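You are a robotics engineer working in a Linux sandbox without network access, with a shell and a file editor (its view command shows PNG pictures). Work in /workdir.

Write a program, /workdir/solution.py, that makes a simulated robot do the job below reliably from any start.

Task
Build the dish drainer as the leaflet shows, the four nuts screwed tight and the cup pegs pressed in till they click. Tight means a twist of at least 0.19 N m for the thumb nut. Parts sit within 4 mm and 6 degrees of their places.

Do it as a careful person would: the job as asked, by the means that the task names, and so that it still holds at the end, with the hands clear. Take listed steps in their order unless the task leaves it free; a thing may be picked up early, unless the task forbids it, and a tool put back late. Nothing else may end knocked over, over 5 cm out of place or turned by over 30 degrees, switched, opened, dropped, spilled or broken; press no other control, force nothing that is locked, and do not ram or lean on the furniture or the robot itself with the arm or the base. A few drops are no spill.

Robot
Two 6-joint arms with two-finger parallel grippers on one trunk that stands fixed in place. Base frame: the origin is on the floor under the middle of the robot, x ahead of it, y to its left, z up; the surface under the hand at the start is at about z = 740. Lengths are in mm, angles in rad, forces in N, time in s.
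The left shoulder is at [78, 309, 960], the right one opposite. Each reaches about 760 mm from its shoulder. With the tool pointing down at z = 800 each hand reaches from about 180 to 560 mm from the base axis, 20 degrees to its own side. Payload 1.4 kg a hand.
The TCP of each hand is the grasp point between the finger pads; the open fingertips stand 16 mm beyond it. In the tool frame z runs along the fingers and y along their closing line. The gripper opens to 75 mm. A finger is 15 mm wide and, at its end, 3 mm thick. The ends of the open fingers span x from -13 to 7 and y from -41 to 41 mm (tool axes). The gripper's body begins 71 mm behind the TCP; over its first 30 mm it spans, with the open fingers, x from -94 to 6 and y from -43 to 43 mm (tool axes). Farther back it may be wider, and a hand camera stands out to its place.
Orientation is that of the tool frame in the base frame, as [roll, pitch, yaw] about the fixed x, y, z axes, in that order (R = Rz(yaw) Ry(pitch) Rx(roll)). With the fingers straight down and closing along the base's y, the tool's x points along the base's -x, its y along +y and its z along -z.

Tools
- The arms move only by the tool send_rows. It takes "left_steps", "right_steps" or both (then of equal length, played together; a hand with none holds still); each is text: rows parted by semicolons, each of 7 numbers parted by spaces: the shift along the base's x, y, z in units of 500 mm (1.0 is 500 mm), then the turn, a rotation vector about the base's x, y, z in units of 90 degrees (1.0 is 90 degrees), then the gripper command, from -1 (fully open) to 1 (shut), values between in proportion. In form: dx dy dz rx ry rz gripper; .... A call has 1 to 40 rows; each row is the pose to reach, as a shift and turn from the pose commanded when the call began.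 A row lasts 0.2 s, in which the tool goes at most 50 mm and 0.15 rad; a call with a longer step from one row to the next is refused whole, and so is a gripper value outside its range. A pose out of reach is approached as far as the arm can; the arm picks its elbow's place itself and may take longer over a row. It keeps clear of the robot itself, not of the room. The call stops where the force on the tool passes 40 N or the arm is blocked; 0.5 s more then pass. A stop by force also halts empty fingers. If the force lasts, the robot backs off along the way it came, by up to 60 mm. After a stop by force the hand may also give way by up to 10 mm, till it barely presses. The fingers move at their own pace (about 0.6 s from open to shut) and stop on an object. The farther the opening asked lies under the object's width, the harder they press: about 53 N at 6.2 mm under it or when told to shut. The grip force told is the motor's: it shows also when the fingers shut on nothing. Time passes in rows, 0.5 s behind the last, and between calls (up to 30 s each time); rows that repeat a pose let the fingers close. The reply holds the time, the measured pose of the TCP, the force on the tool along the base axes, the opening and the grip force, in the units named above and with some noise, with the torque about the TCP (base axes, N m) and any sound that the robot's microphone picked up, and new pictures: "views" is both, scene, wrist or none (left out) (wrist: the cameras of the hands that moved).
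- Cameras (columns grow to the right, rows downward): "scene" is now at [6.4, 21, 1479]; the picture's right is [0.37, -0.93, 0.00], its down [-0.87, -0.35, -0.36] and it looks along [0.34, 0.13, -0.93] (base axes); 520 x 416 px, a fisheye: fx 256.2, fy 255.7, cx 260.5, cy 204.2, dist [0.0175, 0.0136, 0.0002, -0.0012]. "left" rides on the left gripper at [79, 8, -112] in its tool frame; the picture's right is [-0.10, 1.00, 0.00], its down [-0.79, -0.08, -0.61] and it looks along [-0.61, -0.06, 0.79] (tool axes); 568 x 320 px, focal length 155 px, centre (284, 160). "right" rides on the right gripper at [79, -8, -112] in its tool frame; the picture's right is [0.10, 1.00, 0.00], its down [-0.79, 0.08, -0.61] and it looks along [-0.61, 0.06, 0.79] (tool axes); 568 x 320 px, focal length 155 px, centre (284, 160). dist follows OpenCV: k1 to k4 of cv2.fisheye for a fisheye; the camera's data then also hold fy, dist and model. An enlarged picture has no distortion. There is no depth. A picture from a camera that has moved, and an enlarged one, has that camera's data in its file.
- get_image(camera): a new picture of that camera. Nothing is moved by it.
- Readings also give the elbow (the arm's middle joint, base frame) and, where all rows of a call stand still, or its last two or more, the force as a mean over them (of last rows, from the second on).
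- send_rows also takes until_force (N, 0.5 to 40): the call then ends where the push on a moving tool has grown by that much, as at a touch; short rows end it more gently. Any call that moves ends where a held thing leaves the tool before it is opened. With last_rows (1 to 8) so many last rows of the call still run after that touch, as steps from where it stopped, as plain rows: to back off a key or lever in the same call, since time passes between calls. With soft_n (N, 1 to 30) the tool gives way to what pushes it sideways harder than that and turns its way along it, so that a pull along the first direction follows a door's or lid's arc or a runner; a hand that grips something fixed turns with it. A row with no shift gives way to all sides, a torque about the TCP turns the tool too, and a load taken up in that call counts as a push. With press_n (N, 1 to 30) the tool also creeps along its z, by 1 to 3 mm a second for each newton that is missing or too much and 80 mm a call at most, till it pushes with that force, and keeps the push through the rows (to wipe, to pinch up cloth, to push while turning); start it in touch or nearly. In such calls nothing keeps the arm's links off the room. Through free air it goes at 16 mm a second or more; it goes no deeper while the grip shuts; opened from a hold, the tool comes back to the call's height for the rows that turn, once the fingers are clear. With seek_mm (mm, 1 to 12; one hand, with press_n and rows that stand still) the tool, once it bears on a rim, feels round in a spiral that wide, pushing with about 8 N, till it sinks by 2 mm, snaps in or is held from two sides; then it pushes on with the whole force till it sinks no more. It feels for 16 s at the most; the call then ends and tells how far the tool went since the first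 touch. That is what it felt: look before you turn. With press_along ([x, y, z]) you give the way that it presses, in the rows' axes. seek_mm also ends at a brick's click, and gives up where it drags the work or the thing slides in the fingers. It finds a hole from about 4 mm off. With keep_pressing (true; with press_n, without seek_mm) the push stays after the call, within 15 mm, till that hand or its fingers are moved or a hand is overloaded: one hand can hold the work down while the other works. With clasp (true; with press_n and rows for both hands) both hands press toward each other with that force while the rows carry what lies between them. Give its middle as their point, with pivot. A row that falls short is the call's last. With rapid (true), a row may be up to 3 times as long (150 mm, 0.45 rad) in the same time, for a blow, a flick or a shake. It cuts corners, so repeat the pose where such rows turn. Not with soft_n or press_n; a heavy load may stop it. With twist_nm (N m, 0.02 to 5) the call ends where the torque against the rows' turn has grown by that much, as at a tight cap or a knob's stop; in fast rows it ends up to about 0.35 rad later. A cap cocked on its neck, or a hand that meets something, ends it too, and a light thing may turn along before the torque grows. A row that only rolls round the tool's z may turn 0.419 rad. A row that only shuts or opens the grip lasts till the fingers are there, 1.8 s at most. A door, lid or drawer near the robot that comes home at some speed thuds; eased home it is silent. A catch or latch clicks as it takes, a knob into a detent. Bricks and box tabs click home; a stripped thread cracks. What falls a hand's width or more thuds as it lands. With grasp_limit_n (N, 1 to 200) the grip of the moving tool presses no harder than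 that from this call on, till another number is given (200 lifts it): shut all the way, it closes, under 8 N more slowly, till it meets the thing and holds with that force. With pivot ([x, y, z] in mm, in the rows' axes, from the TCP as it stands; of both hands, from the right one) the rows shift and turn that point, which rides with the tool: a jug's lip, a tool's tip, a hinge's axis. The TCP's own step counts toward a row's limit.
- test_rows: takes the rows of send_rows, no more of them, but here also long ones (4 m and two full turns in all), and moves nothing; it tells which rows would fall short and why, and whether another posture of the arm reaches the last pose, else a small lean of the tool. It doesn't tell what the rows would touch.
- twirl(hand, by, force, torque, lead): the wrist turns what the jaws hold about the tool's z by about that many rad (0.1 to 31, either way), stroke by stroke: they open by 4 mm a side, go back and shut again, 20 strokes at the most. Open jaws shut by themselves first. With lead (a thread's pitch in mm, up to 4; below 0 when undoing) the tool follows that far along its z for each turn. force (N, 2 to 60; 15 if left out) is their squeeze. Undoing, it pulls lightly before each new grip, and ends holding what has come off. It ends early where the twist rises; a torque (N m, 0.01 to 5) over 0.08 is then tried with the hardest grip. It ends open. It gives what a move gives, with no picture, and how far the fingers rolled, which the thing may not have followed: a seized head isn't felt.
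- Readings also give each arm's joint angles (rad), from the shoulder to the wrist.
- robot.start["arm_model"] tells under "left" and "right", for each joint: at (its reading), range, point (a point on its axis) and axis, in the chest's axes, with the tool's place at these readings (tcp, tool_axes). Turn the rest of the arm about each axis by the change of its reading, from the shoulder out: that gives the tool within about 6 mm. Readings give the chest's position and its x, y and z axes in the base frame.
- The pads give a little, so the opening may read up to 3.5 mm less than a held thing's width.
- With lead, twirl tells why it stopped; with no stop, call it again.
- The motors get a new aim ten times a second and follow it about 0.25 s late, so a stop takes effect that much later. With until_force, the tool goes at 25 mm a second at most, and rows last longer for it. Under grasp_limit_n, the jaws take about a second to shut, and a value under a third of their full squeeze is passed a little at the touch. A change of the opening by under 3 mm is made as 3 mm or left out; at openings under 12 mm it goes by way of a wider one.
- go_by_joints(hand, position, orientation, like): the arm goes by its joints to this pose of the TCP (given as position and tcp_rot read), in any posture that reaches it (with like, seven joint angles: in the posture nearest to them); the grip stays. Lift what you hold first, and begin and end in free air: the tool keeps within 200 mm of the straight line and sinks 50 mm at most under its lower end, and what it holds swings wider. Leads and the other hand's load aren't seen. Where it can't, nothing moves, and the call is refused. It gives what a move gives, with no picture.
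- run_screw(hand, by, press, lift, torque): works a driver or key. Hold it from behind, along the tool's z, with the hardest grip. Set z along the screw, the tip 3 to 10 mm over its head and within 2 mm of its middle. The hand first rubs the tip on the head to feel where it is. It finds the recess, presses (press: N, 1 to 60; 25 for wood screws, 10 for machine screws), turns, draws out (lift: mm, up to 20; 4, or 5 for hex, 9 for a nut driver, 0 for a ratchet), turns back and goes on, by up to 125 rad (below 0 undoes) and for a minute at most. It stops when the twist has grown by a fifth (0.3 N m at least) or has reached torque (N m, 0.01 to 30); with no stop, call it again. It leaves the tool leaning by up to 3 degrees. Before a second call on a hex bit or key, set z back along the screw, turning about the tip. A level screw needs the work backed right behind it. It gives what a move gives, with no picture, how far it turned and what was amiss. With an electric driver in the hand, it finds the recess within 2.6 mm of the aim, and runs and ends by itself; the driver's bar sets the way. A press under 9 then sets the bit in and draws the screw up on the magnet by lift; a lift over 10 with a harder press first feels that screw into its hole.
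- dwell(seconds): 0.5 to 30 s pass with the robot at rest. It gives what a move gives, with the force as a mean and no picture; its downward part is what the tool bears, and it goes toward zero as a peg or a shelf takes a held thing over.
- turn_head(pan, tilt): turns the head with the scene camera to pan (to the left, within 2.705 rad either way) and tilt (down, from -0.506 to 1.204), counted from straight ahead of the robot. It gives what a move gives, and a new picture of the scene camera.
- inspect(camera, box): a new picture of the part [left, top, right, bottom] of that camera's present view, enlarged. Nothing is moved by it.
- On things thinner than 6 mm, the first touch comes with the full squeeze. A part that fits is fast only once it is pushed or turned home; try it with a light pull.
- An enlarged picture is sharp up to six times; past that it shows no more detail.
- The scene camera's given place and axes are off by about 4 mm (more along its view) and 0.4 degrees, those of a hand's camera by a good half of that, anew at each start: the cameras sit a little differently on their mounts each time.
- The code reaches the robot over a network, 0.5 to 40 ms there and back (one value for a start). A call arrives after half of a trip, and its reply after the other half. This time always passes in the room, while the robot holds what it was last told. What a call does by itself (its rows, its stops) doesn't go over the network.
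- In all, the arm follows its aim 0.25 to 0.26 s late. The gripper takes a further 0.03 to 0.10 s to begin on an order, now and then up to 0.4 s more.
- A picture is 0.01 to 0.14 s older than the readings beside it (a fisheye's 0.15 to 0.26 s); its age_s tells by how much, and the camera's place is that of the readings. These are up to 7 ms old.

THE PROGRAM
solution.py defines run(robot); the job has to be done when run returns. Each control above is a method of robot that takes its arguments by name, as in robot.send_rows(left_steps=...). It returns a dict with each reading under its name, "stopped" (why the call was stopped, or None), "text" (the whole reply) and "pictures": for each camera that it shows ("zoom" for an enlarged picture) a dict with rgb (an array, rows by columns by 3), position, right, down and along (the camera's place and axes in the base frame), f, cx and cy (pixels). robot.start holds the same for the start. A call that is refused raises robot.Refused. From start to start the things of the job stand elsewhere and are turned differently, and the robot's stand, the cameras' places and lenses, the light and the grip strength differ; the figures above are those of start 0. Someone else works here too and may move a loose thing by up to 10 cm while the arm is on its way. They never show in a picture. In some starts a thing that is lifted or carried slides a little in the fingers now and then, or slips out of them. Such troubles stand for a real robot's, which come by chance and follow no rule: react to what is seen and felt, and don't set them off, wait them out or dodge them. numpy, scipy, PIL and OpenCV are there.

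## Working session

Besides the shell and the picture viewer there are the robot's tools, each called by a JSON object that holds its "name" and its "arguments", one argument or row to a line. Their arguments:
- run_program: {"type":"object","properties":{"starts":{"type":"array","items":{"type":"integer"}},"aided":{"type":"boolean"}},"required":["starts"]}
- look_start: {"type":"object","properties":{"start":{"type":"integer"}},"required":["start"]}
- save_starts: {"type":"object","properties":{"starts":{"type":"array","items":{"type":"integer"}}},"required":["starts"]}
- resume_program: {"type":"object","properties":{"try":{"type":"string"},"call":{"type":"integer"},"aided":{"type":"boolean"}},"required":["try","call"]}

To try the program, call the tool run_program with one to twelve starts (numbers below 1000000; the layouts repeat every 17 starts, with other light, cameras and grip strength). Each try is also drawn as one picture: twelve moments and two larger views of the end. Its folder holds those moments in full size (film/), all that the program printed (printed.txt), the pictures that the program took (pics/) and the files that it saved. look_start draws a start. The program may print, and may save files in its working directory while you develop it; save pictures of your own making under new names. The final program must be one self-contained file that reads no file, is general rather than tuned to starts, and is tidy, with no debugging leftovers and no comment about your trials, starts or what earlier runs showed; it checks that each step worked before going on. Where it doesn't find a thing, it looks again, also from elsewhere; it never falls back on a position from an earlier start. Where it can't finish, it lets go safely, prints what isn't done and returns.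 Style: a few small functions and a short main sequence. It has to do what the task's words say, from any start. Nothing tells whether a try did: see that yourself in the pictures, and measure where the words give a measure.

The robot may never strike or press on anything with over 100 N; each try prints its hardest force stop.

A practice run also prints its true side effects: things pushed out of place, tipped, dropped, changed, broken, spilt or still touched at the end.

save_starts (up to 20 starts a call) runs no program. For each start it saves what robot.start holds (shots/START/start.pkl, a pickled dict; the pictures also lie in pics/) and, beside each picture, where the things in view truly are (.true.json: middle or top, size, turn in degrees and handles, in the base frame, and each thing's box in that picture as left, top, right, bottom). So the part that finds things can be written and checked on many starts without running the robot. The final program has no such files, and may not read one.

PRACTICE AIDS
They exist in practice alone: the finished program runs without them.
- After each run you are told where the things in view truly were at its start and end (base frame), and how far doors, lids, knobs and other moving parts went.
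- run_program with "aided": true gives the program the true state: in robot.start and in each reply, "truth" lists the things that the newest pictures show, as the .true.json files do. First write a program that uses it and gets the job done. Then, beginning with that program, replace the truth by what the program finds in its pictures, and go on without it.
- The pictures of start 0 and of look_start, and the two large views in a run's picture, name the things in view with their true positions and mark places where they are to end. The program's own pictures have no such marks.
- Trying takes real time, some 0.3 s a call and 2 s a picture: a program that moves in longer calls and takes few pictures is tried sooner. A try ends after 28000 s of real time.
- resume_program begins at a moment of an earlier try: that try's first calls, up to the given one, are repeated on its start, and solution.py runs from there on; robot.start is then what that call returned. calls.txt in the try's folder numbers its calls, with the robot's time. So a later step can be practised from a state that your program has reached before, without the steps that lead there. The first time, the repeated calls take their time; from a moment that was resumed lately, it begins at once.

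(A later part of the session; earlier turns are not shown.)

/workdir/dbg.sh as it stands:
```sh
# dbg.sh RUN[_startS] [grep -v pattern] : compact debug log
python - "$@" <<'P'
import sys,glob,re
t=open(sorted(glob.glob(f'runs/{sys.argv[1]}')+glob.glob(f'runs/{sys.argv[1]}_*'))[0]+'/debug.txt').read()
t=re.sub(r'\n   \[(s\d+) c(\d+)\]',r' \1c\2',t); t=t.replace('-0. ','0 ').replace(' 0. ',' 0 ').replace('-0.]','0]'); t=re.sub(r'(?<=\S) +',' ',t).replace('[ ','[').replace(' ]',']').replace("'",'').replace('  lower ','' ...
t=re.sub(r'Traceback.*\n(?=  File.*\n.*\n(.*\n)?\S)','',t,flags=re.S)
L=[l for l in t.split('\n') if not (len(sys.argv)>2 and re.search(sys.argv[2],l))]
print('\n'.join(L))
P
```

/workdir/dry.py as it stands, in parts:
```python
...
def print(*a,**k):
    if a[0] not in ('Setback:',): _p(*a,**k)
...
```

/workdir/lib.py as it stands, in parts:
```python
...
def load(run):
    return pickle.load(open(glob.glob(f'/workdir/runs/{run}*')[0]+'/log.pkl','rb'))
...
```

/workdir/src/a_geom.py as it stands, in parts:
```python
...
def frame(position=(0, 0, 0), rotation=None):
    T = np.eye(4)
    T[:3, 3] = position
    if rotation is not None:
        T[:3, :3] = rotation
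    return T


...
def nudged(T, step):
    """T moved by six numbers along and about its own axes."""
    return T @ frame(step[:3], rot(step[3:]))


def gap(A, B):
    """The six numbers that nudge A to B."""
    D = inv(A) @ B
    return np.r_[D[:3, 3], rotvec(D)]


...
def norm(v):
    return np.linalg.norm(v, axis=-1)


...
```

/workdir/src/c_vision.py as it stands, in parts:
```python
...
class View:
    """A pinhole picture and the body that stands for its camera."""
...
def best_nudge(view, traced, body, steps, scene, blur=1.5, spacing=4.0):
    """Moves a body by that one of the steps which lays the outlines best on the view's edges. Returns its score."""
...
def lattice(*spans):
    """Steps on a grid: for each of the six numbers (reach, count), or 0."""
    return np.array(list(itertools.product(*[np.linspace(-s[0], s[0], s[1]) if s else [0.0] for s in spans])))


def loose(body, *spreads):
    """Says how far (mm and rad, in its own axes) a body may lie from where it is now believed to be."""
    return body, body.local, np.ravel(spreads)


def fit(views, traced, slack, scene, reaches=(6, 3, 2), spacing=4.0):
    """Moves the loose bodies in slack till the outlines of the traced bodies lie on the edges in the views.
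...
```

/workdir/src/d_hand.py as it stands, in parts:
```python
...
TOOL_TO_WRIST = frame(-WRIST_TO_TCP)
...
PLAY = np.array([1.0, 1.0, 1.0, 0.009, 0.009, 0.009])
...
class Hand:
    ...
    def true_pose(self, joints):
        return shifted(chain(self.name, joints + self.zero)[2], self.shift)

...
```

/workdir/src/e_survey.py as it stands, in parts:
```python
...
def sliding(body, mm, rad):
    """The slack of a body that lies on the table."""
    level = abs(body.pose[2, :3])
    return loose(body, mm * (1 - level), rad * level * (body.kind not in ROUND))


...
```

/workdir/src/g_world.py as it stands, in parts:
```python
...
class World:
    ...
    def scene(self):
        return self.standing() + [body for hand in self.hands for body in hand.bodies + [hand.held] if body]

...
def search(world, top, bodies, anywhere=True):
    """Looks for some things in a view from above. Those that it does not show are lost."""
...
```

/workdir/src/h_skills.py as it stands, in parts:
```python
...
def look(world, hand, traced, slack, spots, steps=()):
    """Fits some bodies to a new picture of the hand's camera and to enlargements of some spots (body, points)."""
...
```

```bash
cd /workdir && bash dbg.sh 041_start1 | grep -n -A75 "CHECKPOINT pot1" | cut -c1-260 | head -90
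```

```text
442:CHECKPOINT pot1 1458
443-plan pot 0.6633890475354989 right [603.6 -414.6 740.] [100. -66. 8.8]
444-  look {pot: 0.98} wrist:[-0.8 0.2 -1.4 -13.2 -4.7 9.1] pot:[0.9 -1.2 0 0 0 0] s159c1466
445-  look {pot: 0.92} wrist:[0.3 0 0.2 -2.6 -2.7 0.1] pot:[0.9 0.8 0 0 0 0] s160c1473
446-  there pot [0 -0.8 1.4] [-0.6 0.1 -0.3 -0.1 -4.3 4.5]
447-  lifted pot 54.2 [-0.9 0.2 -2.1]
448-  look {pot: 0.77, base: 1.0, rail: 0.95} wrist:[-0.5 -0.3 -0.1 -0.5 -5.5 10.4] pinch:[2.2 0 1.4 0.1 6.5 -0.3] base:[-0.5 0.1 0 0 0 3.] rail:[0 0 0 0 0 0.] rail:[0 -0.1 -0.1 0 0 0] s161c1485
449-  miss [-2.5 -1.1 2.9 -0.5 6.3 -9.9]
450-  look {pot: 0.74, base: 1.0, rail: 0.97} wrist:[0.3 -0.3 0.5 -2.9 -0.4 0] pinch:[2.1 0 1.3 0.1 9.8 -0.3] base:[-0.1 0.3 0 0 0 -0.4] rail:[0 0 0 0 0 0] rail:[-0.1 -0.1 -0.1 0 0.1 -0.1] s162c1489
451-  miss [-1.2 -0.2 0.4 0.4 7.4 -3.]
452-  look {pot: 0.75, base: 0.99, rail: 0.96} wrist:[0.2 -0.2 -0.1 -2.8 0.8 -1.7] pinch:[2.3 0 1.4 -0.1 5.2 -0.2] base:[0.1 0.3 0 0 0 -0.3] rail:[0 0 0 0 0 0] rail:[0 -0.1 -0.1 0 0 -0.1] s163c1493
453-  miss [-1.7 -0.5 -0.9 4.1 1.8 5.1]
454-10.5 0 -0.5; lower 6.8 0 3.8; lower 4.9 1 10.9; lower 4.7 2 12.2; lower 4.6 3 12.1; lower 4.3 4 12.5; lower 4.3 5 12.6; lower 4.1 6 14.4;
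455-  look {pot: 0.78, base: 1.0, rail: 0.98} wrist:[-0.3 -0.3 -0.9 -2.8 -0.3 -1.] pinch:[1.1 0 -0.6 0.1 18.9 0.1] base:[0 0.4 0 0 0 -0.3] rail:[0 0 0 0 0 0] rail:[0 0 0 0 0 -0.1] s164c1504
456-  seated 0 0 [0.4 0.2 7.3 4.5 10.4 9.5]
457-  look {pot: 0.92, base: 1.0, rail: 0.95} wrist:[0.1 0.1 1. 1.9 2. 0.6] pinch:[4.6 0 3.5 0.3 -37.5 -0.6] base:[-0.3 -0.2 0 0 0 -1.] rail:[0 0 0 0 0 0] rail:[0 0 0 0 -0.1 0] s165c1507
458-  miss [-1.3 -0.6 -3. 0.9 -24.3 8.4]
459-  look {pot: 0.92, base: 1.0, rail: 0.98} wrist:[-0.3 0.1 0.2 1.7 0.5 1.1] pinch:[4.7 0 3.5 0.5 -37.8 -0.6] base:[-0.3 -0.2 0 0 0 -0.8] rail:[0 0 0 0 0 0] rail:[0 0 0 0 0 0.] s166c1511
460-  miss [0.4 -0.9 0.2 -6.9 -0.8 -3.2]
461-  look {pot: 0.91, base: 1.0, rail: 0.96} wrist:[-0.2 0 0 0.1 -0.2 1.6] pinch:[4.6 0 3.5 0.3 -37.5 -0.6] base:[-0.2 -0.1 0 0 0 -0.3] rail:[0 0 0 0 0 0] rail:[0 0 0 0 0 0.] s167c1515
462-  miss [0.6 -0.1 0.3 1.1 1.7 -0.7]
463-12.8 0 0.5; lower 8.6 0 0.2; lower 4.8 0 1.5; lower 3.8 1 13.0; lower 3.7 2 12.2; lower 3.4 3 16.4;
464-  look {pot: 0.7, base: 0.99, rail: 0.97} wrist:[0.1 -0.3 -1. -5.2 1.5 -2.9] pinch:[0 0 0.6 0 -2.6 -0.1] base:[0.3 0.5 0 0 0 0.1] rail:[0 0 0 0 0 0] rail:[0 -0.1 0 0 0.1 -0.1] s168c1524
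465-  seated 0 0 [-0.5 -0.3 9. 0.5 33. 12.8]
466-  look {pot: 0.92, base: 0.99, rail: 0.96} wrist:[0.2 0.1 0.9 3.4 0.7 -0.7] pinch:[4.5 0 3.5 0.3 -34.6 -0.6] base:[-0.1 -0.2 0 0 0 -0.6] rail:[0 0 0 0 0 0.] rail:[0 0 0 0 0 0] s169c1527
467-  miss [-0.9 -1. -2.8 -3.1 -0.9 12.8]
468-  look {pot: 0.92, base: 1.0, rail: 0.97} wrist:[-0.3 0.1 0.3 2.1 -1.3 3.8] pinch:[4.5 0 3.4 0.4 -34.5 -0.6] base:[-0.3 -0.3 0 0 0 0.4] rail:[0 0 0 0 0 0] rail:[0 0 0 0 0 0.] s170c1531
469-  miss [0.6 -1.6 -0.3 -3.4 -2.6 -4.1]
470-  look {pot: 0.92, base: 1.0, rail: 0.97} wrist:[-0.1 0.1 0.2 1.1 -0.3 1.3] pinch:[4.5 0 3.5 0.3 -34.6 -0.5] base:[-0.1 -0.2 0 0 0 -0.1] rail:[0 0 0 0 0 0] rail:[0 0 0 0 0 0.] s171c1535
471-  miss [0.5 1.3 1.4 -0.1 -2.7 -3.8]
472-12.4 0 -0.5; lower 8.7 0 -0.2; lower 5.2 0 -0.6; lower 3.3 1 9.3;
473-  look {pot: 0.7, base: 1.0, rail: 0.96} wrist:[0.1 -0.4 -1. -4.8 1.6 -3.7] pinch:[0.1 0 0.5 0.4 -6.6 -0.3] base:[0.3 0.6 0 0 0 -0.1] rail:[0 0 0 0 0 0] rail:[0 -0.1 0 0 0.1 -0.1] s172c1542
474-  seated 0 0 [-0.1 -0.8 8.8 -1.4 32.1 9.6]
475-  look {pot: 0.92, base: 1.0, rail: 0.94} wrist:[0.3 0.4 0.9 2.8 0.8 -0.6] pinch:[4.3 0 3.3 0.2 -30.1 -0.4] base:[0.1 -0.4 0 0 0 -0.5] rail:[0 0 0 0 0 0] rail:[0 0 0 0 0 0] s173c1545
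476-  miss [-3.2 -1.7 -2.2 -2.8 4.9 10.6]
477-  look {pot: 0.92, base: 1.0, rail: 0.96} wrist:[-0.1 0 -0.1 0.5 0.4 0.7] pinch:[4.3 0 3.3 0.1 -29.7 -0.5] base:[-0.1 0 0 0 0 0.3] rail:[0 0 0 0 0 0] rail:[0 0 0 0 0 0.] s174c1549
478-  miss [-0.5 -0.8 0.1 -1.8 3.7 -0.1]
479-  look {pot: 0.92, base: 0.98, rail: 0.96} wrist:[-0.3 0.1 0.1 0.6 -1.7 3.3] pinch:[4.3 0 3.3 0.1 -29.8 -0.5] base:[-0.2 -0.2 0 0 0 0.3] rail:[0 0 0 0 0 0] rail:[0 0 0 0 0 0.] s175c1553
480-  miss [-0.3 0.5 0 0.8 4.8 -8.7]
481-13.3 0 1.0; lower 9.1 0 -0.8; lower 5.3 0 0.1; lower 3.2 1 11.8;
482-  look {pot: 0.71, base: 0.99, rail: 0.99} wrist:[0.1 -0.3 -1.1 -4.4 1.2 -4.4] pinch:[0 0 0.6 0 -1.3 -0.1] base:[0.3 0.6 0 0 0 -0.2] rail:[0 0 0 0 0 0] rail:[0 0 0 0 0.1 -0.1] s176c1560
483-  seated 0 2.5 [0 -0.7 8.6 -2.7 33.5 10.4]
484-  look {pot: 0.91, base: 1.0, rail: 0.95} wrist:[0.3 0.3 1.1 3.6 0.5 -0.1] pinch:[4.2 0 3.2 0.1 -31.5 -0.4] base:[-0.1 -0.4 0 0 0 -0.6] rail:[0 0 0 0 0 0.] rail:[0 0 0 0 0 0.] s177c1563
485-  miss [1.7 -1. -3.2 -8. 5.4 8.7]
486-  look {pot: 0.59, base: 1.0, rail: 0.95} wrist:[-0.4 0.1 0.1 1.3 -2.1 4.6] pinch:[0.4 0 0.7 0 27.6 -0.2] base:[-0.3 -0.3 0 0 0 0.5] rail:[0 0 0 0 0 0.] rail:[0 0 0 0 0 0.] s178c1567
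487-  miss [-0.4 0.1 4.7 -0.1 57.1 -5.2]
488-  look {pot: 0.85, base: 0.99, rail: 0.98} wrist:[0.4 -0.1 0 -1.6 -0.6 -1.5] pinch:[1.9 -0.1 1.5 1.2 23.8 -1.] base:[0.2 0.3 0 0 0 0.6] rail:[0 0 0 0 0 0] rail:[0 0 0 0 0 -0.1] s179c1571
489-  miss [-2.1 -0.7 -1.5 0.2 -5. -1.6]
490-11.7 0 -0.4; lower 9.8 0 0.5; lower 9.3 1 6.3; lower 9.1 2 5.7; lower 8.9 3 7.5; lower 8.8 4 7.2; lower 8.8 5 8.2; lower 9.0 6 5.7;
491-  look {pot: 0.78, base: 0.99, rail: 0.96} wrist:[-0.3 0 -0.2 0.5 -1.3 1.1] pinch:[-0.5 0 0 -0.5 10. 0.2] base:[-0.1 -0.1 0 0 0 -0.1] rail:[0 0 0 0 0 0] rail:[0 0 0 0 0 0] s180c1582
492-  seated 0 -2.5 [0.3 -0.7 11.8 4. -17.6 0]
493-  look {pot: 0.66, base: 1.0, rail: 0.97} wrist:[0.2 0.1 0.4 1.1 1. 0.7] pinch:[3.7 -0.1 1.6 1.4 64.9 -1.2] base:[0 -0.1 0 0 0 0.3] rail:[0 0 0 0 0 0] rail:[0 0 0 0 0 0.] s181c1585
494-  miss [-9.1 -0.5 0.2 0.7 48.3 0.5]
495-  look {pot: 0.58, base: 0.99, rail: 0.97} wrist:[0.7 -0.1 -0.4 -4.6 1.8 -4.] pinch:[1.3 0 -0.1 1.2 16.2 -0.7] base:[0.6 0.5 0 0 0 0.5] rail:[0 0 0 0 0.1 -0.1] rail:[0 0 0 0 0.1 -0.1] s182c1589
496-  miss [-2.5 -0.8 2.6 -5. -29.5 2.7]
497-  look {pot: 0.79, base: 0.99, rail: 0.97} wrist:[-0.2 0 -0.1 0.7 0.9 -1.3] pinch:[2.6 -0.1 1.3 1.4 41.7 -1.2] base:[-0.1 -0.1 0 0 0 -1.] rail:[0 0 0 0 0 0] rail:[0 0 0 0 0 0.] s183c1593
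498-  miss [-6.3 -0.7 -2.7 -0.2 47.3 -0.7]
499-  look {pot: 0.7, base: 0.99, rail: 0.98} wrist:[0.2 0 0 -1.8 1.1 -0.6] pinch:[2.6 -0.1 1.3 1.3 40.8 -1.1] base:[0.2 0.1 0 0 0 0.3] rail:[0 0 0 0 0 0] rail:[0 0 0 0 0 0] s184c1597
500-  miss [-6.4 -0.7 -1.6 -5.6 20.5 1.6]
501-  look {pot: 0.66, base: 0.99, rail: 0.96} wrist:[0 -0.1 0 0.9 0.2 0.3] pinch:[2.6 -0.1 1.2 1.5 50.9 -1.2] base:[0 0 0 0 0 0.4] rail:[0 0 0 0 0 0] rail:[0 0 0 0 0 0] s185c1601
502-  miss [-6.1 -0.8 -1.7 -3. 30.1 3.6]
503-  look {pot: 0.63, base: 0.99, rail: 0.96} wrist:[0 0 0.1 0.7 0.3 0.6] pinch:[1.6 -0.1 0.1 0.8 37.7 -0.5] base:[-0.1 -0.1 0 0 0 0] rail:[0 0 0 0 0 0.] rail:[0 0 0 0 0 0.] s186c1605
504-  miss [-4.4 -0.7 -0.7 0.8 11.1 0.3]
505-10.9 0 0.2; lower 7.8 1 7.8; lower 7.4 2 11.2; lower 7.5 3 13.5; lower 7.5 4 13.2; lower 7.3 5 13.8; lower 7.4 6 13.3;
506-  look {pot: 0.71, base: 1.0, rail: 0.94} wrist:[-0.2 -0.1 -0.9 -2.4 0.4 -0.9] pinch:[0.6 0 -1.1 0.9 25.3 -0.2] base:[0.2 0.2 0 0 0 0.4] rail:[0 0 0 0 0 0] rail:[0 -0.1 0 0 0 0] s187c1616
507-  seated 0 5 [2.5 -0.5 9.8 2.5 -2.6 8.6]
508-  look {pot: 0.66, base: 0.99, rail: 0.97} wrist:[-0.1 0.3 1.1 4.4 -3.6 3.8] pinch:[3.8 0 1.7 0.3 64.7 -0.5] base:[-0.4 -0.6 0 0 0 -0.2] rail:[0 0 0 0 0 0.] rail:[0 0 0 0 0 0.] s188c1619
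509-  miss [1.1 0.1 -2.3 -0.3 67.2 -1.6]
510-  look {pot: 0.75, base: 0.99, rail: 0.97} wrist:[0.4 -0.1 0.2 -0.7 0.3 -0.2] pinch:[2.5 -0.1 1.3 2.9 63.9 -2.] base:[0.2 0.2 0 0 0 0.9] rail:[0 0 0 0 0 0] rail:[0 0 0 0 0.1 -0.1] s189c1623
511-  miss [0.3 -0.1 0.3 -3.8 -0.8 -6.7]
512-  look {pot: 0.56, base: 1.0, rail: 0.95} wrist:[-0.1 0 -0.1 0.5 -1.9 1.8] pinch:[1.3 -0.1 0.3 0.8 31.5 -0.8] base:[0 0 0 0 0 0.7] rail:[0 0 0 0 0 0] rail:[0 0 0 0 0 0] s190c1627
513-  miss [3. 0.6 3. 0.8 -34.7 0.9]
514-  look {pot: 0.87, base: 1.0, rail: 0.96} wrist:[-0.2 0 0.3 2.4 -0.9 1.9] pinch:[3.5 -0.1 1.7 0.3 41.9 -0.6] base:[-0.3 -0.2 0 0 0 -0.1] rail:[0 0 0 0 0 0.] rail:[0 0 0 0 0 0.] s191c1631
515-  miss [0.7 -0.8 -2.6 4.1 3.9 2.6]
516-  look {pot: 0.73, base: 0.99, rail: 0.96} wrist:[0.2 0 0.1 -0.7 1.1 -1.5] pinch:[3.9 -0.1 1.9 2.5 60.1 -1.8] base:[0.1 0 0 0 0 -0.5] rail:[0 0 0 0 0 0.] rail:[0 0 0 0 0 0] s192c1635
517-  miss [-1.3 -0.3 -0.2 -5.4 19.6 2.3]
```

```bash
cd /workdir && cat sh.py | head -30; python sh.py 041_start1 163 164 167 168
```

```text
import sys,glob,cv2,numpy as np
# sh.py RUN n n n  -> v/a.png (stack of snaps), -g gamma, -z only zoom panels
a=[x for x in sys.argv[2:] if x[0]!='-']; d=sorted(glob.glob(f'runs/{sys.argv[1]}')+glob.glob(f'runs/{sys.argv[1]}_*'))[0]; P=[]
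for n in a:
    im=cv2.imread(f'{d}/s{int(n):03d}.jpg')
    ps=[im] if im.shape[0]!=320 else [im[:,i:i+568] for i in range(0,im.shape[1],568)]
    P+=ps[-1:] if '-z' in sys.argv else ps
if '-g' in sys.argv: P=[(255*(p/255.)**.55).astype(np.uint8) for p in P]
h=max(p.shape[0] for p in P); w=max(p.shape[1] for p in P); c=2 if len(P)<=4 or w>600 or ('-z' not in sys.argv) else 3
M=np.zeros((h*((len(P)+c-1)//c),w*c,3),np.uint8)
for k,p in enumerate(P): M[k//c*h:k//c*h+p.shape[0],k%c*w:k%c*w+p.shape[1]]=p
cv2.imwrite('v/a.png',M)
```

View /workdir/v/a.png

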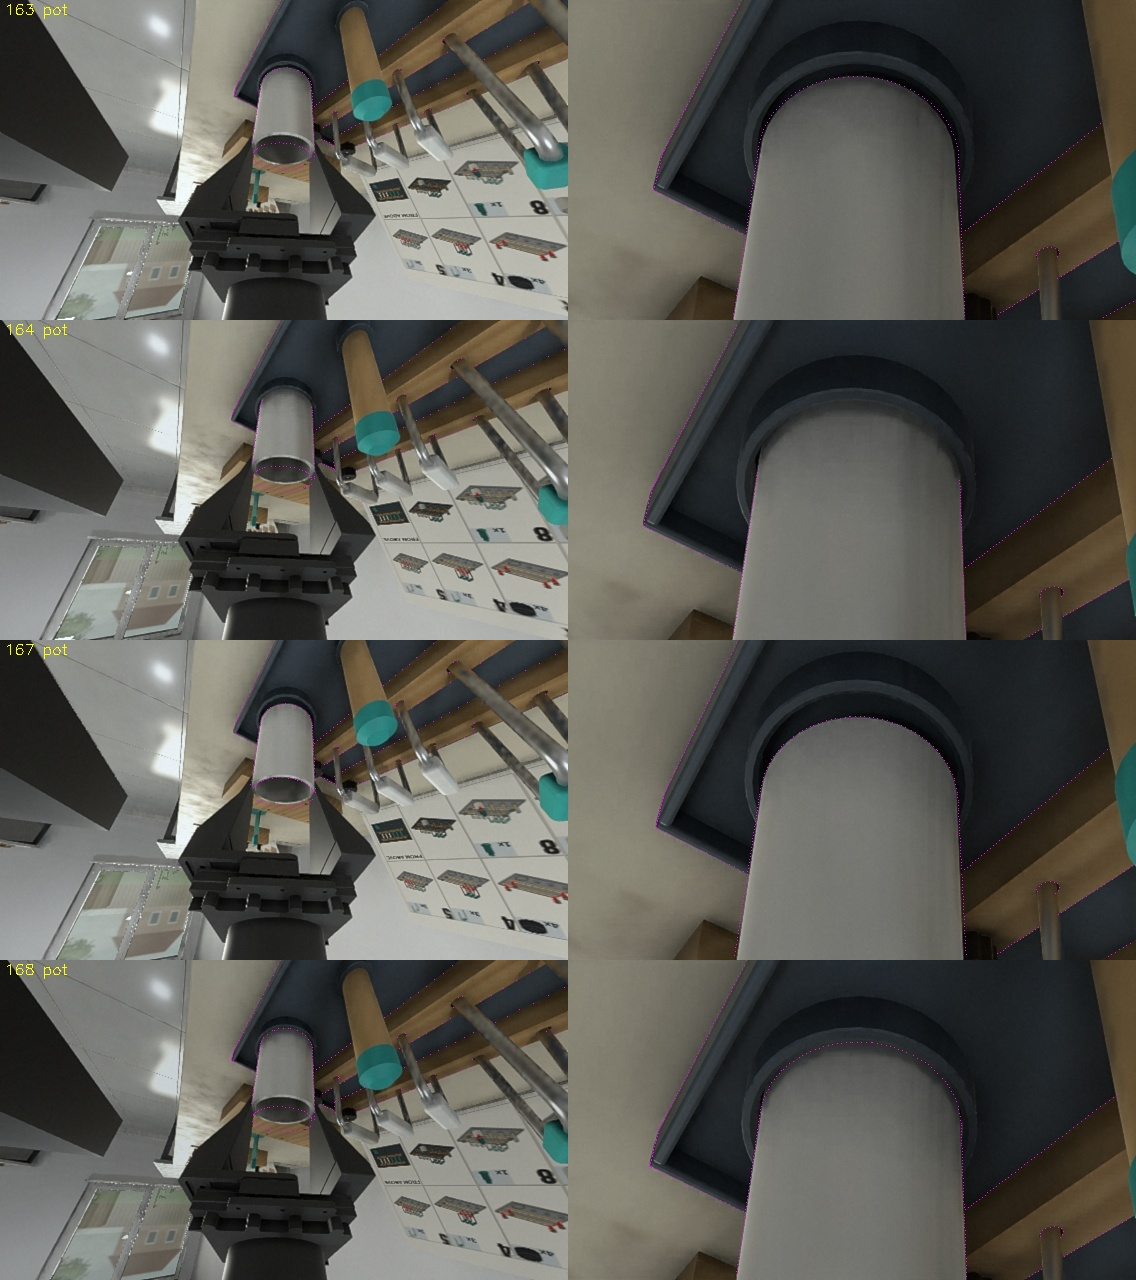

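```bash
cd /workdir && bash dbg.sh 041_start1 "^  (miss)|^find|^check|share" | grep -A24 "CHECKPOINT tall_hoop3" | cut -c1-220 | head -36; echo; bash dbg.sh 041_start3 "^  (miss)|^find|^check|share" | grep -A40 "CHECKPOINT tall_hoop" | grep -v "look {tall hoop: 0..., base" | cut -c1-200 | tail -32; echo;  bash dbg.sh 041_start8 "share" | cut -c1-200 | head -30
```

```text
CHECKPOINT tall_hoop3 941
plan tall hoop 0.34258065201658205 right [452.4 -331.7 745.] [-85. 38. 8.8]
  look {tall hoop: 0.86, hoop holder: 0.86} wrist:[-0.4 -0.3 -1. 6. -9.8 -1.2] hoop holder:[-2. -0.5 0 0 0 5.7] tall hoop:[0.2 0.1 0 -1.5 -5.1 5.1] s85c949
  look {tall hoop: 0.8, hoop holder: 0.91} wrist:[0 0 0.1 0.6 -1.8 -0.3] hoop holder:[-0.1 -0.3 0 0 0 -3.] tall hoop:[0.2 0 0 0.6 -3.4 -0.2] s86c953
  there tall hoop [0.5 -0.3 0.5] [-0.2 -0.5 -0.6 -4.1 -2.4 2.]
  lifted tall hoop 11.3 [1.1 0.2 -0.8]
  look {tall hoop: 0.86, base: 0.99, rail: 0.99} wrist:[0.7 0.9 1.8 1.9 8. -1.2] pinch:[0.1 0 0 3.6 0 -2.1] base:[0.9 0 0 0 0 -1.1] rail:[-0.1 0 0.1 0 0.2 -0.2] rail:[0 -0.1 0 0 0 0.3] s87c964
  look {tall hoop: 0.86, base: 0.98, rail: 0.99} wrist:[0.5 0.7 0.3 0.6 0.1 -0.9] pinch:[0.3 -0.1 -0.1 3.6 0 -2.3] base:[0.7 0.4 0 0 0 -2.4] rail:[-0.1 0 0 0 0.1 -0.1] rail:[0 0 0.1 0 0 0.2] s88c968
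  look {tall hoop: 0.79, base: 0.99, rail: 0.99} wrist:[-0.1 -0.1 0.3 2.1 -0.9 1.6] pinch:[-0.1 -0.1 0 3. 0 -2.7] base:[-0.1 -0.2 0 0 0 1.9] rail:[0 0 0 0 0 0.] rail:[-0.1 0 0 0 0 0.1] s89c972
  look {tall hoop: 0.87, base: 0.98, rail: 0.99} wrist:[0 0 -0.3 -0.3 0 -1.2] pinch:[0.3 -0.1 -0.1 3.6 0 -2.9] base:[0 0.1 0 0 0 -1.] rail:[0 0 0 0 0 0.1] rail:[0 0 0 0 0 0.] s90c976
24.0 0 -1.0; lower 19.9 0 -0.1; lower 16.1 0 0.3; lower 10.1 0 1.1; lower 3.4 0 -1.3; lower -0.1 0 1.3; lower -1.1 1 3.0;
  look {tall hoop: 0.83, base: 1.0, rail: 0.97} wrist:[0 0.3 -0.9 0 -0.3 0.9] pinch:[0 -0.1 0.1 4.5 0 -3.6] base:[0.3 0.3 0 0 0 -0.9] rail:[0. 0 0. 0 0. 0.] rail:[0 0 0 0 0 0.1] s91c986
  seated 0 0 [0.5 0.5 -0.3 2.3 -1.8 2.5]
  look {tall hoop: 0.79, base: 0.97, rail: 0.99} wrist:[0.3 -0.2 0.8 -2.6 -0.4 0.5] base:[-1.4 -0.1 0 0 0 0] tall hoop:[-0.5 0.2 0.1 -2.2 -26.9 13.1] rail:[0 0 0 0 0.1 -0.1] rail:[0 0 0 0 0 0.1] s92c991
CHECKPOINT tall_hoop2 991
plan tall hoop 0.16612792574993218 right [492.1 -334.6 745.] [-51. 38. 8.8]
  look {tall hoop: 0.75, hoop holder: 0.98} wrist:[0.2 0.2 -0.8 -3.3 11.6 1.9] hoop holder:[-1.3 -2.3 0 0 0 -7.1] tall hoop:[0.1 0.1 -0.1 -2. -0.5 -1.] s93c996
  look {tall hoop: 0.77, hoop holder: 0.98} wrist:[-0.1 0 -0.7 -1.2 -0.4 0.2] hoop holder:[0.2 0.2 0 0 0 2.6] tall hoop:[-0.1 0 -0.1 -1.1 1. 1.6] s94c1000
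  there tall hoop [4.5 -0.5 -0.2] [-0.3 0.2 -0.2 -3.4 -0.2 -1.9]
STOPPED stopped in row 7 (right hand): the held thing left the tool; the commanded pose is now the measured one
SETBACK the tall hoop is not in the right hand [<lambda>, build, add_part, carry, take, go, slide, glide, _logged, send] 1006
CHECKPOINT tall_hoop 1020
shift [0. 0 0.] []
CHECKPOINT tall_hoop2 1020
plan tall hoop 0.17399825088096982 right [500.6 -337. 740.] [-51. 38. 8.8]

plan tall hoop 1.6537017617476835 right [576.7 -276.1 745.] [-85. 38. 8.8]
  look {tall hoop: 0.81, hoop holder: 0.91} wrist:[0.3 -0.3 -0.2 0.5 -0.7 1.6] hoop holder:[-1.8 2.3 0 0 0 4.1] tall hoop:[0.1 0.1 0 -1.7 -5.5 1.3] s93c1142
  look {tall hoop: 0.83, hoop holder: 0.94} wrist:[0.2 0 0.4 -1.7 0 1.1] hoop holder:[-0.7 0.2 0 0 0 -2.7] tall hoop:[0.1 0 0 -0.1 -1. -2.7] s94c1149
  there tall hoop [-4.1 0 0] [0.4 0.5 0.5 -7.7 -1.1 -11.8]
  lifted tall hoop 11.2 [5.5 -1.3 -0.1]
22.4 0 -1.3; lower 18.1 0 -3.3; lower 13.0 0 -2.1; lower 6.8 0 0.7; lower 1.2 0 0.3; lower -0.4 0 3.4; lower -0.9 1 4.9;
  seated 0 0 [-0.3 -0.1 0.4 1.3 0.5 6.2]
CHECKPOINT tall_hoop2 1183
plan tall hoop 2.1464971953910683 right [616.3 -277.6 745.] [-51. 38. 8.8]
  look {tall hoop: 0.8, hoop holder: 0.95} wrist:[0 0.2 0.6 -3.6 -2.4 2.1] hoop holder:[-0.1 -1.4 0 0 0 -2.2] tall hoop:[0 0 0 -0.5 -2.2 1.8] s100c1188
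  look {tall hoop: 0.77, hoop holder: 0.96} wrist:[0 0 0 0.2 0.7 -0.2] hoop holder:[-0.4 -0.1 0 0 0 0.4] tall hoop:[0 0.1 0 -0.9 0.2 -2.8] s101c1195
  there tall hoop [0. 0 0.6] [0.1 0 0 -2.4 -3.9 -6.4]
  lifted tall hoop 11.2 [-3.3 -0.7 -0.7]
23.7 0 1.8; lower 23.1 1 0.6; lower 23.1 2 2.4; lower 23.3 3 4.3; lower 23.2 4 6.0; lower 23.3 5 2.3; lower 22.9 6 -0.3;
  seated 0 0 [1.3 0.9 23.9 5.3 -10.8 -0.9]
  look {tall hoop: 0.6, base: 0.79, rail: 0.97} wrist:[-0.1 0.1 0.3 -1.4 -0.2 -1.6] pinch:[0.3 0 0.1 -0.2 0 4.8] base:[-0.1 0.2 0 0 0 -1.1] rail:[0 0 0 0 0 0.] rail:[0 0 0 0 0 0.] s107c1230
22.3 0 1.3; lower 19.8 0 -0.1; lower 15.9 0 -3.3; lower 11.3 0 1.2; lower 7.2 0 1.7; lower 3.5 0 0.7; lower 0.5 0 0.2; lower -0.7 1 1.2;
  seated 0 0 [0 0.7 -0.1 4.4 -2.5 2.5]
CHECKPOINT tall_hoop1 1250
plan tall hoop 3.4104731071490333 right [657.4 -283.6 745.] [-17. 38. 8.8]
  look {tall hoop: 0.67, hoop holder: 0.97} wrist:[0.2 2.1 0.8 -7.5 -1.3 1.4] hoop holder:[10.8 -0.5 0 0 0 9.4] tall hoop:[0.7 -0.1 0.1 0.4 15.8 1.5] s111c1255
  look {tall hoop: 0.79, hoop holder: 0.97} wrist:[0.2 0.6 0.5 0.9 0.2 -1.] hoop holder:[2.3 0.4 0 0 0 2.2] tall hoop:[0.1 0 0 -0.3 0 0.2] s112c1262
  there tall hoop [4.9 -0.4 1.] [0.4 -0.1 0 0.5 3.7 -5.7]
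SETBACK the right hand cannot reach [667. -288. 903.] [<lambda>, build, add_part, carry, take, go, reading_at] 1269
STOPPED stopped in row 8 (right hand): the held thing left the tool; the commanded pose is now the measured one
SETBACK the tall hoop is not in the right hand [<lambda>, get_ready, survey, park, move, go, slide, glide, _logged, send] 1273
CHECKPOINT tall_hoop 1353
shift [0. 0 0.] []
CHECKPOINT tall_hoop1 1353
SETBACK no tall hoop is to be found [<lambda>, build, add_part] 1353
VERDICT 8 of 17: rail 0.3/0, rail 1.1/0, tall 246.3/88/y5 BAD(598.0, -279.0, 780.0), tall 1.8/2, tall 0.6/0, low 257.9/0/y3 BAD(524.0, -268.0, 788.0), low 239.7/0/y3 BAD(481.0, -265.0, 788.0), low 227


find base 0.71 [492.5 94.5 740.]
find hoop holder 0.5 [477.9 -143.7 740.]
find peg holder 0.65 [542.4 441.2 740.]
find rail 0.62 [456. 298.4 740.]
find rail 0.56 [448. 352.2 740.]
find divider 0.82 [422.8 -296.6 740.]
find pot 0.86 [297.5 -1.1 740.]
find nut 0.94 [333.3 -247.7 740.]
find nut 0.88 [295.9 -126.3 740.]
find nut 1.0 [268. 285.8 740.]
find nut 0.96 [287.2 156.1 740.] s0c15
camera [-3.3 0.5 1.7 0.1 -1.3 0.3] [np.float64(0.9916666666666667), np.float64(0.9911504424778761)]
zero [10.6 2.3 6.2 11. 52. -0.3] [5.6 -7.3 -0.4]
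camera [0.7 0 0.7 0.1 -0.1 -1.2] [np.float64(1.0), np.float64(0.992)]
zero [0.4 2.9 7.8 1. 30. -24.2] [0.8 -2.2 0]
CHECKPOINT rail 102
shift [-120. -10. 0.] [pot, nut]
SETBACK the pot cannot be moved out of the bases way [<lambda>, build, slide_base] 102
check base 0.72 [491.8 94.9 740.]
check hoop holder 0.46 [477.5 -143.4 740.]
check peg holder 0.5 [540.7 441.7 740.]
check rail 0.63 [455.4 298.6 740.]
check rail 0.57 [447.4 352.4 740.]
check divider 0.81 [422.7 -296.5 740.]
check pot 0.85 [297.3 -1. 740.]
check nut 0.88 [333.2 -247.6 740.]
check nut 0.94 [295.6 -126.1 740.]
check nut 0.97 [267.7 285.9 740.]
check nut 1.0 [287.2 156.6 740.] s1c116
CHECKPOINT rail 116
```

```bash
cd /workdir && ls runs/041_start15 | grep -v "^s[0-9]" | head -30; ls shots | tr '\n' ' '; bash dbg.sh 041_start15 "share|^  miss" | grep -E "find rail|check rail|rail: 0.[0-9]*}|plan|CHECK|shift|pull" | cut -c1-200 | head -24; python - <<'E'
import json,glob
for f in glob.glob('shots/15/pics/*scene*.true.json'):
    for t in json.load(open(f)):
        if 'rail' in t['name'] or 'pot' in t['name']: print(t)
E
```

```text
calls.txt
debug.txt
film
film.png
jlog.pkl
nut.pkl
nut3s.pkl
nut4.pkl
pics
printed.txt
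rail.pkl
rail1.pkl
rail2.pkl
solution.py
0 1 10 11 12 13 14 15 16 2 3 4 5 6 7 8 9 find rail 0.95 [479. 239.7 740.]
find rail 0.74 [435.4 307.3 740.]
CHECKPOINT rail 102
shift [-90. 40. 0.] [nut, nut, nut]
pull [inf, np.float64(0.1957270610518635)] [148. -68.6 0] [148. -68.6 0]
  pulled [4.3 -2.8 -0.3] 4.3 [-90.1 40.1 0.5]
CHECKPOINT rail2 223
plan rail 0.34058226618369203 left [479. 239.7 740.] [0 78. 8.8]
  look {rail: 0.52} wrist:[1.1 0.8 0.5 -14.1 19.1 4.3] rail:[-6.3 5.5 0 0 0 8.2] s16c227
  look {rail: 0.72} wrist:[0.2 0.3 -0.1 -3.8 -0.9 0.4] rail:[-1.5 1.9 0 0 0 -6.5] s17c231
CHECKPOINT rail1 336
plan rail 0.08461594994075237 left [435.4 307.3 740.] [0 -2. 8.8]
  look {rail: 0.91} wrist:[-0.7 -0.4 -0.7 5.7 -5.1 -0.6] rail:[3.9 -2.6 0 0 0 10.3] s32c341
  look {rail: 0.85} wrist:[-0.1 -0.1 -0.3 0.9 1.7 0] rail:[0.2 -0.4 0 0 0 2.6] s33c344
CHECKPOINT nut 394
shift [0. 0 0.] []
CHECKPOINT nut4 394
plan nut 0.0 right [392.1 -358.5 740.] [125. 78. 35.]
  look {nut: 0.44, base: 0.98, rail: 0.96} wrist:[1.7 0.8 -0.4 -2.4 -0.5 -7.1] pinch:[0.6 0 0.5 0 2.7 0] base:[-0.2 1.8 0 0 0 5.5] rail:[-0.1 0.1 -0.1 0 -0.1 -0.1] rail:[-0.1 -0.2 -0.1 0 0 0] s41c417
  look {nut: 0.48, base: 0.96, rail: 0.96} wrist:[0.3 0.1 -0.1 0.7 -3.3 -0.5] pinch:[0.6 0 0.5 0 2.6 0] base:[-0.1 0.3 0 0 0 1.5] rail:[-0.1 0.1 -0.1 0 -0.1 -0.1] rail:[-0.1 0 0 0 0 0] s42c421
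  look {nut: 0.49, base: 0.97, rail: 0.96} wrist:[0 0.2 -0.1 1.5 -1.9 0.4] pinch:[0.6 0 0.5 0 3.4 0] base:[0.2 0.1 0 0 0 -0.1] rail:[0 0.1 0 0 -0.1 -0.1] rail:[-0.1 0 0 0 0 0] s43c425
  look {nut: 0.45, base: 0.97, rail: 0.96} wrist:[-0.5 -0.1 -0.9 -4. 3. 2.3] pinch:[0.6 0 0.5 0 2.8 0] base:[0.1 -0.5 0 0 0 -1.7] rail:[0 0.1 0 0 -0.1 -0.1] rail:[-0.1 0 0 0 0 0] s44c430
  look {nut: 0.54, base: 0.97, rail: 0.98} wrist:[0.4 0.1 1.2 3. -1.4 -2.7] pinch:[0 0 0 0.1 0.5 0] base:[-0.1 0.4 0 0 0 0.9] rail:[0 0 0 0 0 -0.1] rail:[-0.1 0 0 0 0 0] s45c433
  look {nut: 0.52, base: 0.97, rail: 0.98} wrist:[-0.1 0.1 -0.3 1.2 -0.9 0.8] pinch:[-0.1 0 0 0 -0.5 0] base:[0.1 -0.1 0 0 0 -0.3] rail:[0 0 0 0 0 -0.1] rail:[-0.1 0 0 0 0 0] s46c437Traceback (most recent call last):
  File "<stdin>", line 4, in <module>
TypeError: string indices must be integers, not 'str'
```

```bash
cd /workdir && python - <<'E'
import json,glob
for f in glob.glob('shots/15/pics/*scene*.true.json'):
    d=json.load(open(f)); print(d.keys())
    for t in d.get('things',d.get('truth',[])):
        if 'rail' in t['name'] or 'pot' in t['name']: print(t)
E
python sh.py 041_start15 0 16
```

```text
dict_keys(['time_s', 'things'])
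{'name': 'drainer rail', 'centre': [486.0, 238.0, 750.0], 'size': [280.0, 24.0, 20.0], 'yaw': 9.0, 'tilt': 0, 'foot_top_z': [740.0, 760.0], 'box': [164, 166, 179, 203]}
{'name': 'drainer rail', 'centre': [442.0, 306.0, 750.0], 'size': [280.0, 24.0, 20.0], 'yaw': -3.0, 'tilt': 0, 'foot_top_z': [740.0, 760.0], 'box': [142, 145, 156, 220]}
{'name': 'cutlery pot', 'centre': [654.0, -157.0, 780.0], 'size': [56.0, 56.0, 80.0], 'yaw': -20.0, 'tilt': 0, 'foot_top_z': [740.0, 820.0], 'box': [265, 94, 282, 119]}
{'name': 'pot divider', 'centre': [629.0, -312.0, 790.0], 'size': [47.0, 47.0, 100.0], 'yaw': 21.0, 'tilt': 0, 'foot_top_z': [740.0, 840.0], 'box': [307, 95, 323, 121]}
```

View /workdir/v/a.png

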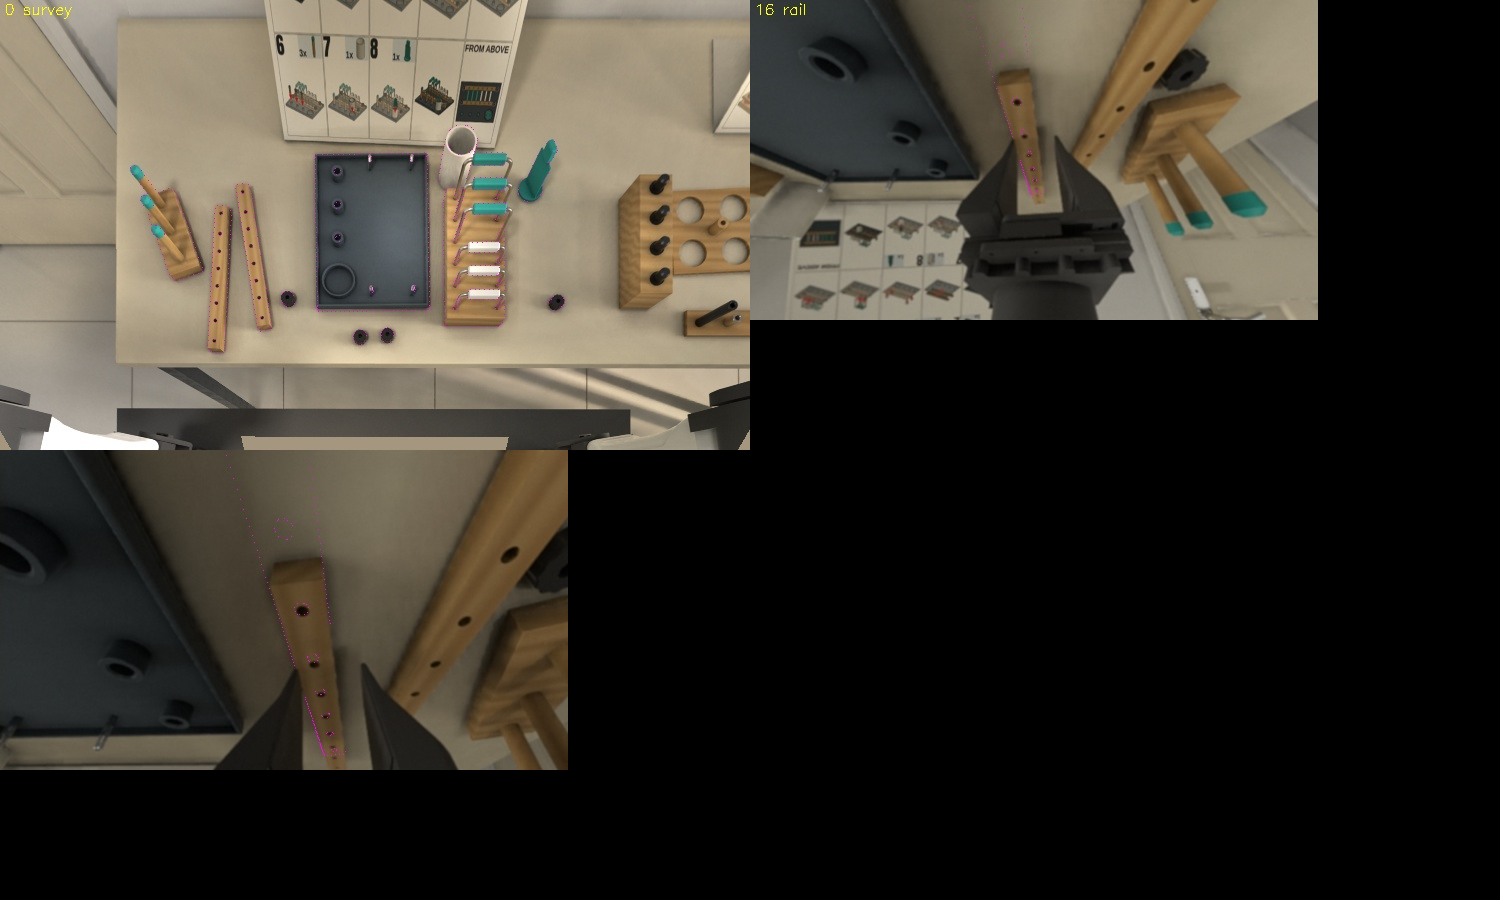

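```bash
cd /workdir && ls runs/041_start15/pics | sed -n '60,72p' | tr '\n' ' '; sed -n '225,231p' runs/041_start15/calls.txt | cut -c1-150; cat lib.py | head -40; grep -h "'rail': [0-9.]*}.* rail:" runs/041_start*/debug.txt | grep -v base | sed "s/.*'rail': \([0-9.]*\).*/\1/" | sort | tr '\n' ' '
```

```text
063_left.png 064_zoom.json 064_zoom.png 065_zoom.json 065_zoom.png 069_left.json 069_left.png 070_zoom.json 070_zoom.png 071_zoom.json 071_zoom.png 073_right.json 073_right.png 225 323.6 s send_rows
226 324.3 s send_rows
227 324.4 s inspect
228 325.9 s send_rows
229 326.6 s send_rows
230 327.4 s send_rows
231 327.4 s inspect
import glob, pickle, os
for _f in sorted(glob.glob('/workdir/src/[a-z]_*.py')):
    exec(compile(open(_f).read(),_f,'exec'))
from PIL import Image
np.set_printoptions(precision=2,suppress=True,linewidth=170)
def load(run):
    return pickle.load(open(glob.glob(f'/workdir/runs/{run}*')[0]+'/log.pkl','rb'))
def readpose(r,h): return frame(r[h+'_position'],Rotation.from_euler('xyz',r[h+'_tcp_rot']).as_matrix())
def overlay(view,bodies,scene=None,scale=2,allo=False,edges=None):
    im=cv2.resize(view.rgb,None,fx=scale,fy=scale,interpolation=cv2.INTER_CUBIC)
    def dots(px,col):
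        for p in px:
            x,y=((p+0.5)*scale-0.5).round().astype(int)
            if 0<=x<im.shape[1] and 0<=y<im.shape[0]: im[y,x]=col; 
    for b in bodies:
        if allo:
            for s in b.solids:
                old=s.traced; s.traced=True
            P,_,_=outline(b,view,2.0); px,d=view.project(P); dots(px[d>20],(255,0,255))
        else:
            e=Edges(b,view,scene or bodies,1.5); dots(e.pixels(),(255,0,255))
    return im
def grid(ims,cols,out):
    h=max(i.shape[0] for i in ims);w=max(i.shape[1] for i in ims)
    M=np.zeros((h*((len(ims)+cols-1)//cols),w*cols,3),np.uint8)
    for k,i in enumerate(ims): M[(k//cols)*h:(k//cols)*h+i.shape[0],(k%cols)*w:(k%cols)*w+i.shape[1]]=i
    Image.fromarray(M).save(out)
def hand_bodies(T,opening):
    tool=Body('palm',T)
    return [tool,Body('finger+',frame((0,opening/2,0)),tool),Body('finger-',frame((0,-opening/2,0)),tool)]
def truth_scene(things):
    out=[]
    for t in things:
        k={'drainer base':'base','drainer rail':'rail','cutlery pot':'pot','pot divider':'divider','thumb nut':'nut','cup peg':'peg'}.get(t['name'],t['name'])
        out.append(Body(k,frame((*t['centre'][:2],t['foot_top_z'][0]),rz(np.radians(t['yaw'])))))
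    return out
0.52 0.67 0.72 0.76 0.83 0.85 0.85 0.87 0.88 0.89 0.91 0.91 0.91 0.93 0.94 0.94 0.94 0.94 0.95 0.95 0.95 0.95 0.96 0.96 0.96 0.96 0.96 0.96 0.97 0.97 0.97 0.98 0.98 0.98 0.99 0.99 0.99 0.99 0.99 0.99 0.99 1.0 1.0 1.0 
```

```bash
cd /workdir && cat >> lib.py <<'E'
import sys, json
def debug(*a,**k): pass
def snap(*a,**k): pass
for _c in (Body,Solid,Hand,World): setattr(sys.modules['__main__'],_c.__name__,_c)
def picture(d,n):
    f=glob.glob(f'{d}/pics/{n:03d}_*.png')[0]; p=json.load(open(f[:-3]+'json')); p['rgb']=np.array(Image.open(f).convert('RGB')); return p
E
cat > t23.py <<'E'
exec(open('lib.py').read())
import time
for d in sorted(glob.glob('runs/041_*')):
    txt=open(d+'/debug.txt').read(); J={j[0]:j for j in pickle.load(open(d+'/jlog.pkl','rb'))}
    for ck in ('rail2','rail1'):
        m=re.search(r'CHECKPOINT %s \d+\nplan rail \S+ (\w+) \[(.*?)\].*\n  look.*\n.*c(\d+)\]'%ck,txt)
        if not m: continue
        world,_=pickle.load(open(f'{d}/{ck}.pkl','rb')); hand=world.hands[m[1]=='right']; n=int(m[3])-1
        rail=min(world.kit,key=lambda b:norm(b.place-np.array(m[2].split(),float)))
        q,op=J[n][5],J[n][8]; w0=hand.true_pose(q)@TOOL_TO_WRIST
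        for f,s in zip(hand.fingers,(1,-1)): f.local=frame((0,s*op/2,0))
        p=picture(d,n); p.setdefault('f',155); view=View(p,hand.camera); scene=world.scene(); r0=rail.local; out=[]; out2=[]
        for off in (0,20,-34,40,-68,100):
            hand.wrist.local=w0; rail.local=nudged(r0,np.array([off,0,0,0,0,0.]))
            best_nudge(view,[rail],rail,lattice((16,17),(16,17),0,0,0,(0.06,5)),scene,spacing=3)
            fit([view],[rail],[loose(hand.wrist,1.5*PLAY),sliding(rail,4,.05)],scene,(4,3,2),3)
            r1=rail.local; t=time.time()
            best_nudge(view,[rail],rail,lattice((104,105),(2,3),0,0,0,0),scene,spacing=3); out.append(round(gap(r0,rail.local)[0]))
            T=[]
            for x in range(-104,105,8):
                rail.local=nudged(r1,np.array([x,0,0,0,0,0.])); T.append((fit([view],[rail],[sliding(rail,4,.05)],scene,(3,2),3)[0][rail],round(gap(r0,rail.local)[0])))
            s,x=max(T); out2.append(f'{x}:{s:.2f}/{max(a for a,b in T if abs(b-x)>10):.2f}')
        print(d[9:],ck,out,*out2,'%.1f'%(time.time()-t))
E
python t23.py
```

```text
Traceback (most recent call last):
  File "/workdir/t23.py", line 12, in <module>
    p=picture(d,n); p.setdefault('f',155); view=View(p,hand.camera); scene=world.scene(); r0=rail.local; out=[]; out2=[]
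  File "<string>", line 42, in picture
IndexError: list index out of range
```

```bash
cd /workdir && for s in 15 0 1; do ls runs/041_start$s/pics/*.png | wc -l; ls runs/041_start$s/pics | grep png | sort -n | tail -3 | tr '\n' ' '; done; ls runs/041_start15/pics | grep "^22" | tr '\n' ' '; cat runs/041_start15/pics/063_left.json | tr -d ' \n' | cut -c1-400
```

```text
210
692_zoom.png 693_zoom.png 694_zoom.png 236
807_zoom.png 808_zoom.png 809_zoom.png 528
1861_zoom.png 1862_zoom.png 1863_zoom.png 226_left.json 226_left.png 227_zoom.json 227_zoom.png {"position":[380.8,68.1,1042.1],"right":[-0.7648,0.6439,-0.0221],"down":[0.5703,0.6925,0.4417],"along":[0.2997,0.3251,-0.8969],"f":155.3,"cx":284.0,"cy":160.0,"age_s":0.019}
```

```bash
cd /workdir && cat > /tmp/p.py <<'E'
s=open('t23.py').read()
s=s.replace("n=int(m[3])-1\n","n=int(m[3])\n        while not glob.glob(f'{d}/pics/{n:03d}_{m[1]}.png'): n-=1\n")
open('t23.py','w').write(s)
E
python /tmp/p.py; python t23.py
```

```text
start0 rail2 [46, 22, 22, 56, 22, 90] -68:0.11/0.10 22:0.18/0.15 22:0.17/0.13 56:0.16/0.15 -59:0.19/0.13 56:0.15/0.15 0.2
start0 rail1 [64, 116, 40, 118, -15, 118] 104:0.39/0.35 117:0.39/0.33 66:0.32/0.28 140:0.42/0.42 42:0.31/0.30 162:0.47/0.40 0.2
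start1 rail2 [79, 44, 10, 112, -24, 152] 114:0.06/0.05 109:0.06/0.06 -39:0.05/0.05 148:0.10/0.06 -3:0.05/0.03 214:0.12/0.10 0.2
start1 rail1 [10, -24, -24, 40, -59, 78] -116:0.35/0.32 -97:0.30/0.30 -123:0.39/0.33 129:0.19/0.18 -156:0.40/0.39 171:0.19/0.17 0.2
start13 rail2 [-72, -72, -100, -66, -30, 34] 1:0.08/0.08 1:0.08/0.08 -95:0.08/0.07 -34:0.10/0.07 -136:0.09/0.07 187:0.20/0.07 0.2
start13 rail1 [0, 22, -46, 42, -87, 84] 41:0.43/0.42 40:0.44/0.42 42:0.42/0.42 83:0.42/0.42 -170:0.44/0.42 43:0.42/0.41 0.2
start15 rail2 [30, -38, -134, -38, -134, 30] -4:0.05/0.05 85:0.14/0.09 -133:0.10/0.07 85:0.14/0.09 -176:0.19/0.16 84:0.13/0.11 0.2Traceback (most recent call last):
  File "/workdir/t23.py", line 11, in <module>
    q,op=J[n][5],J[n][8]; w0=hand.true_pose(q)@TOOL_TO_WRIST
         ~^^^
KeyError: 341
```

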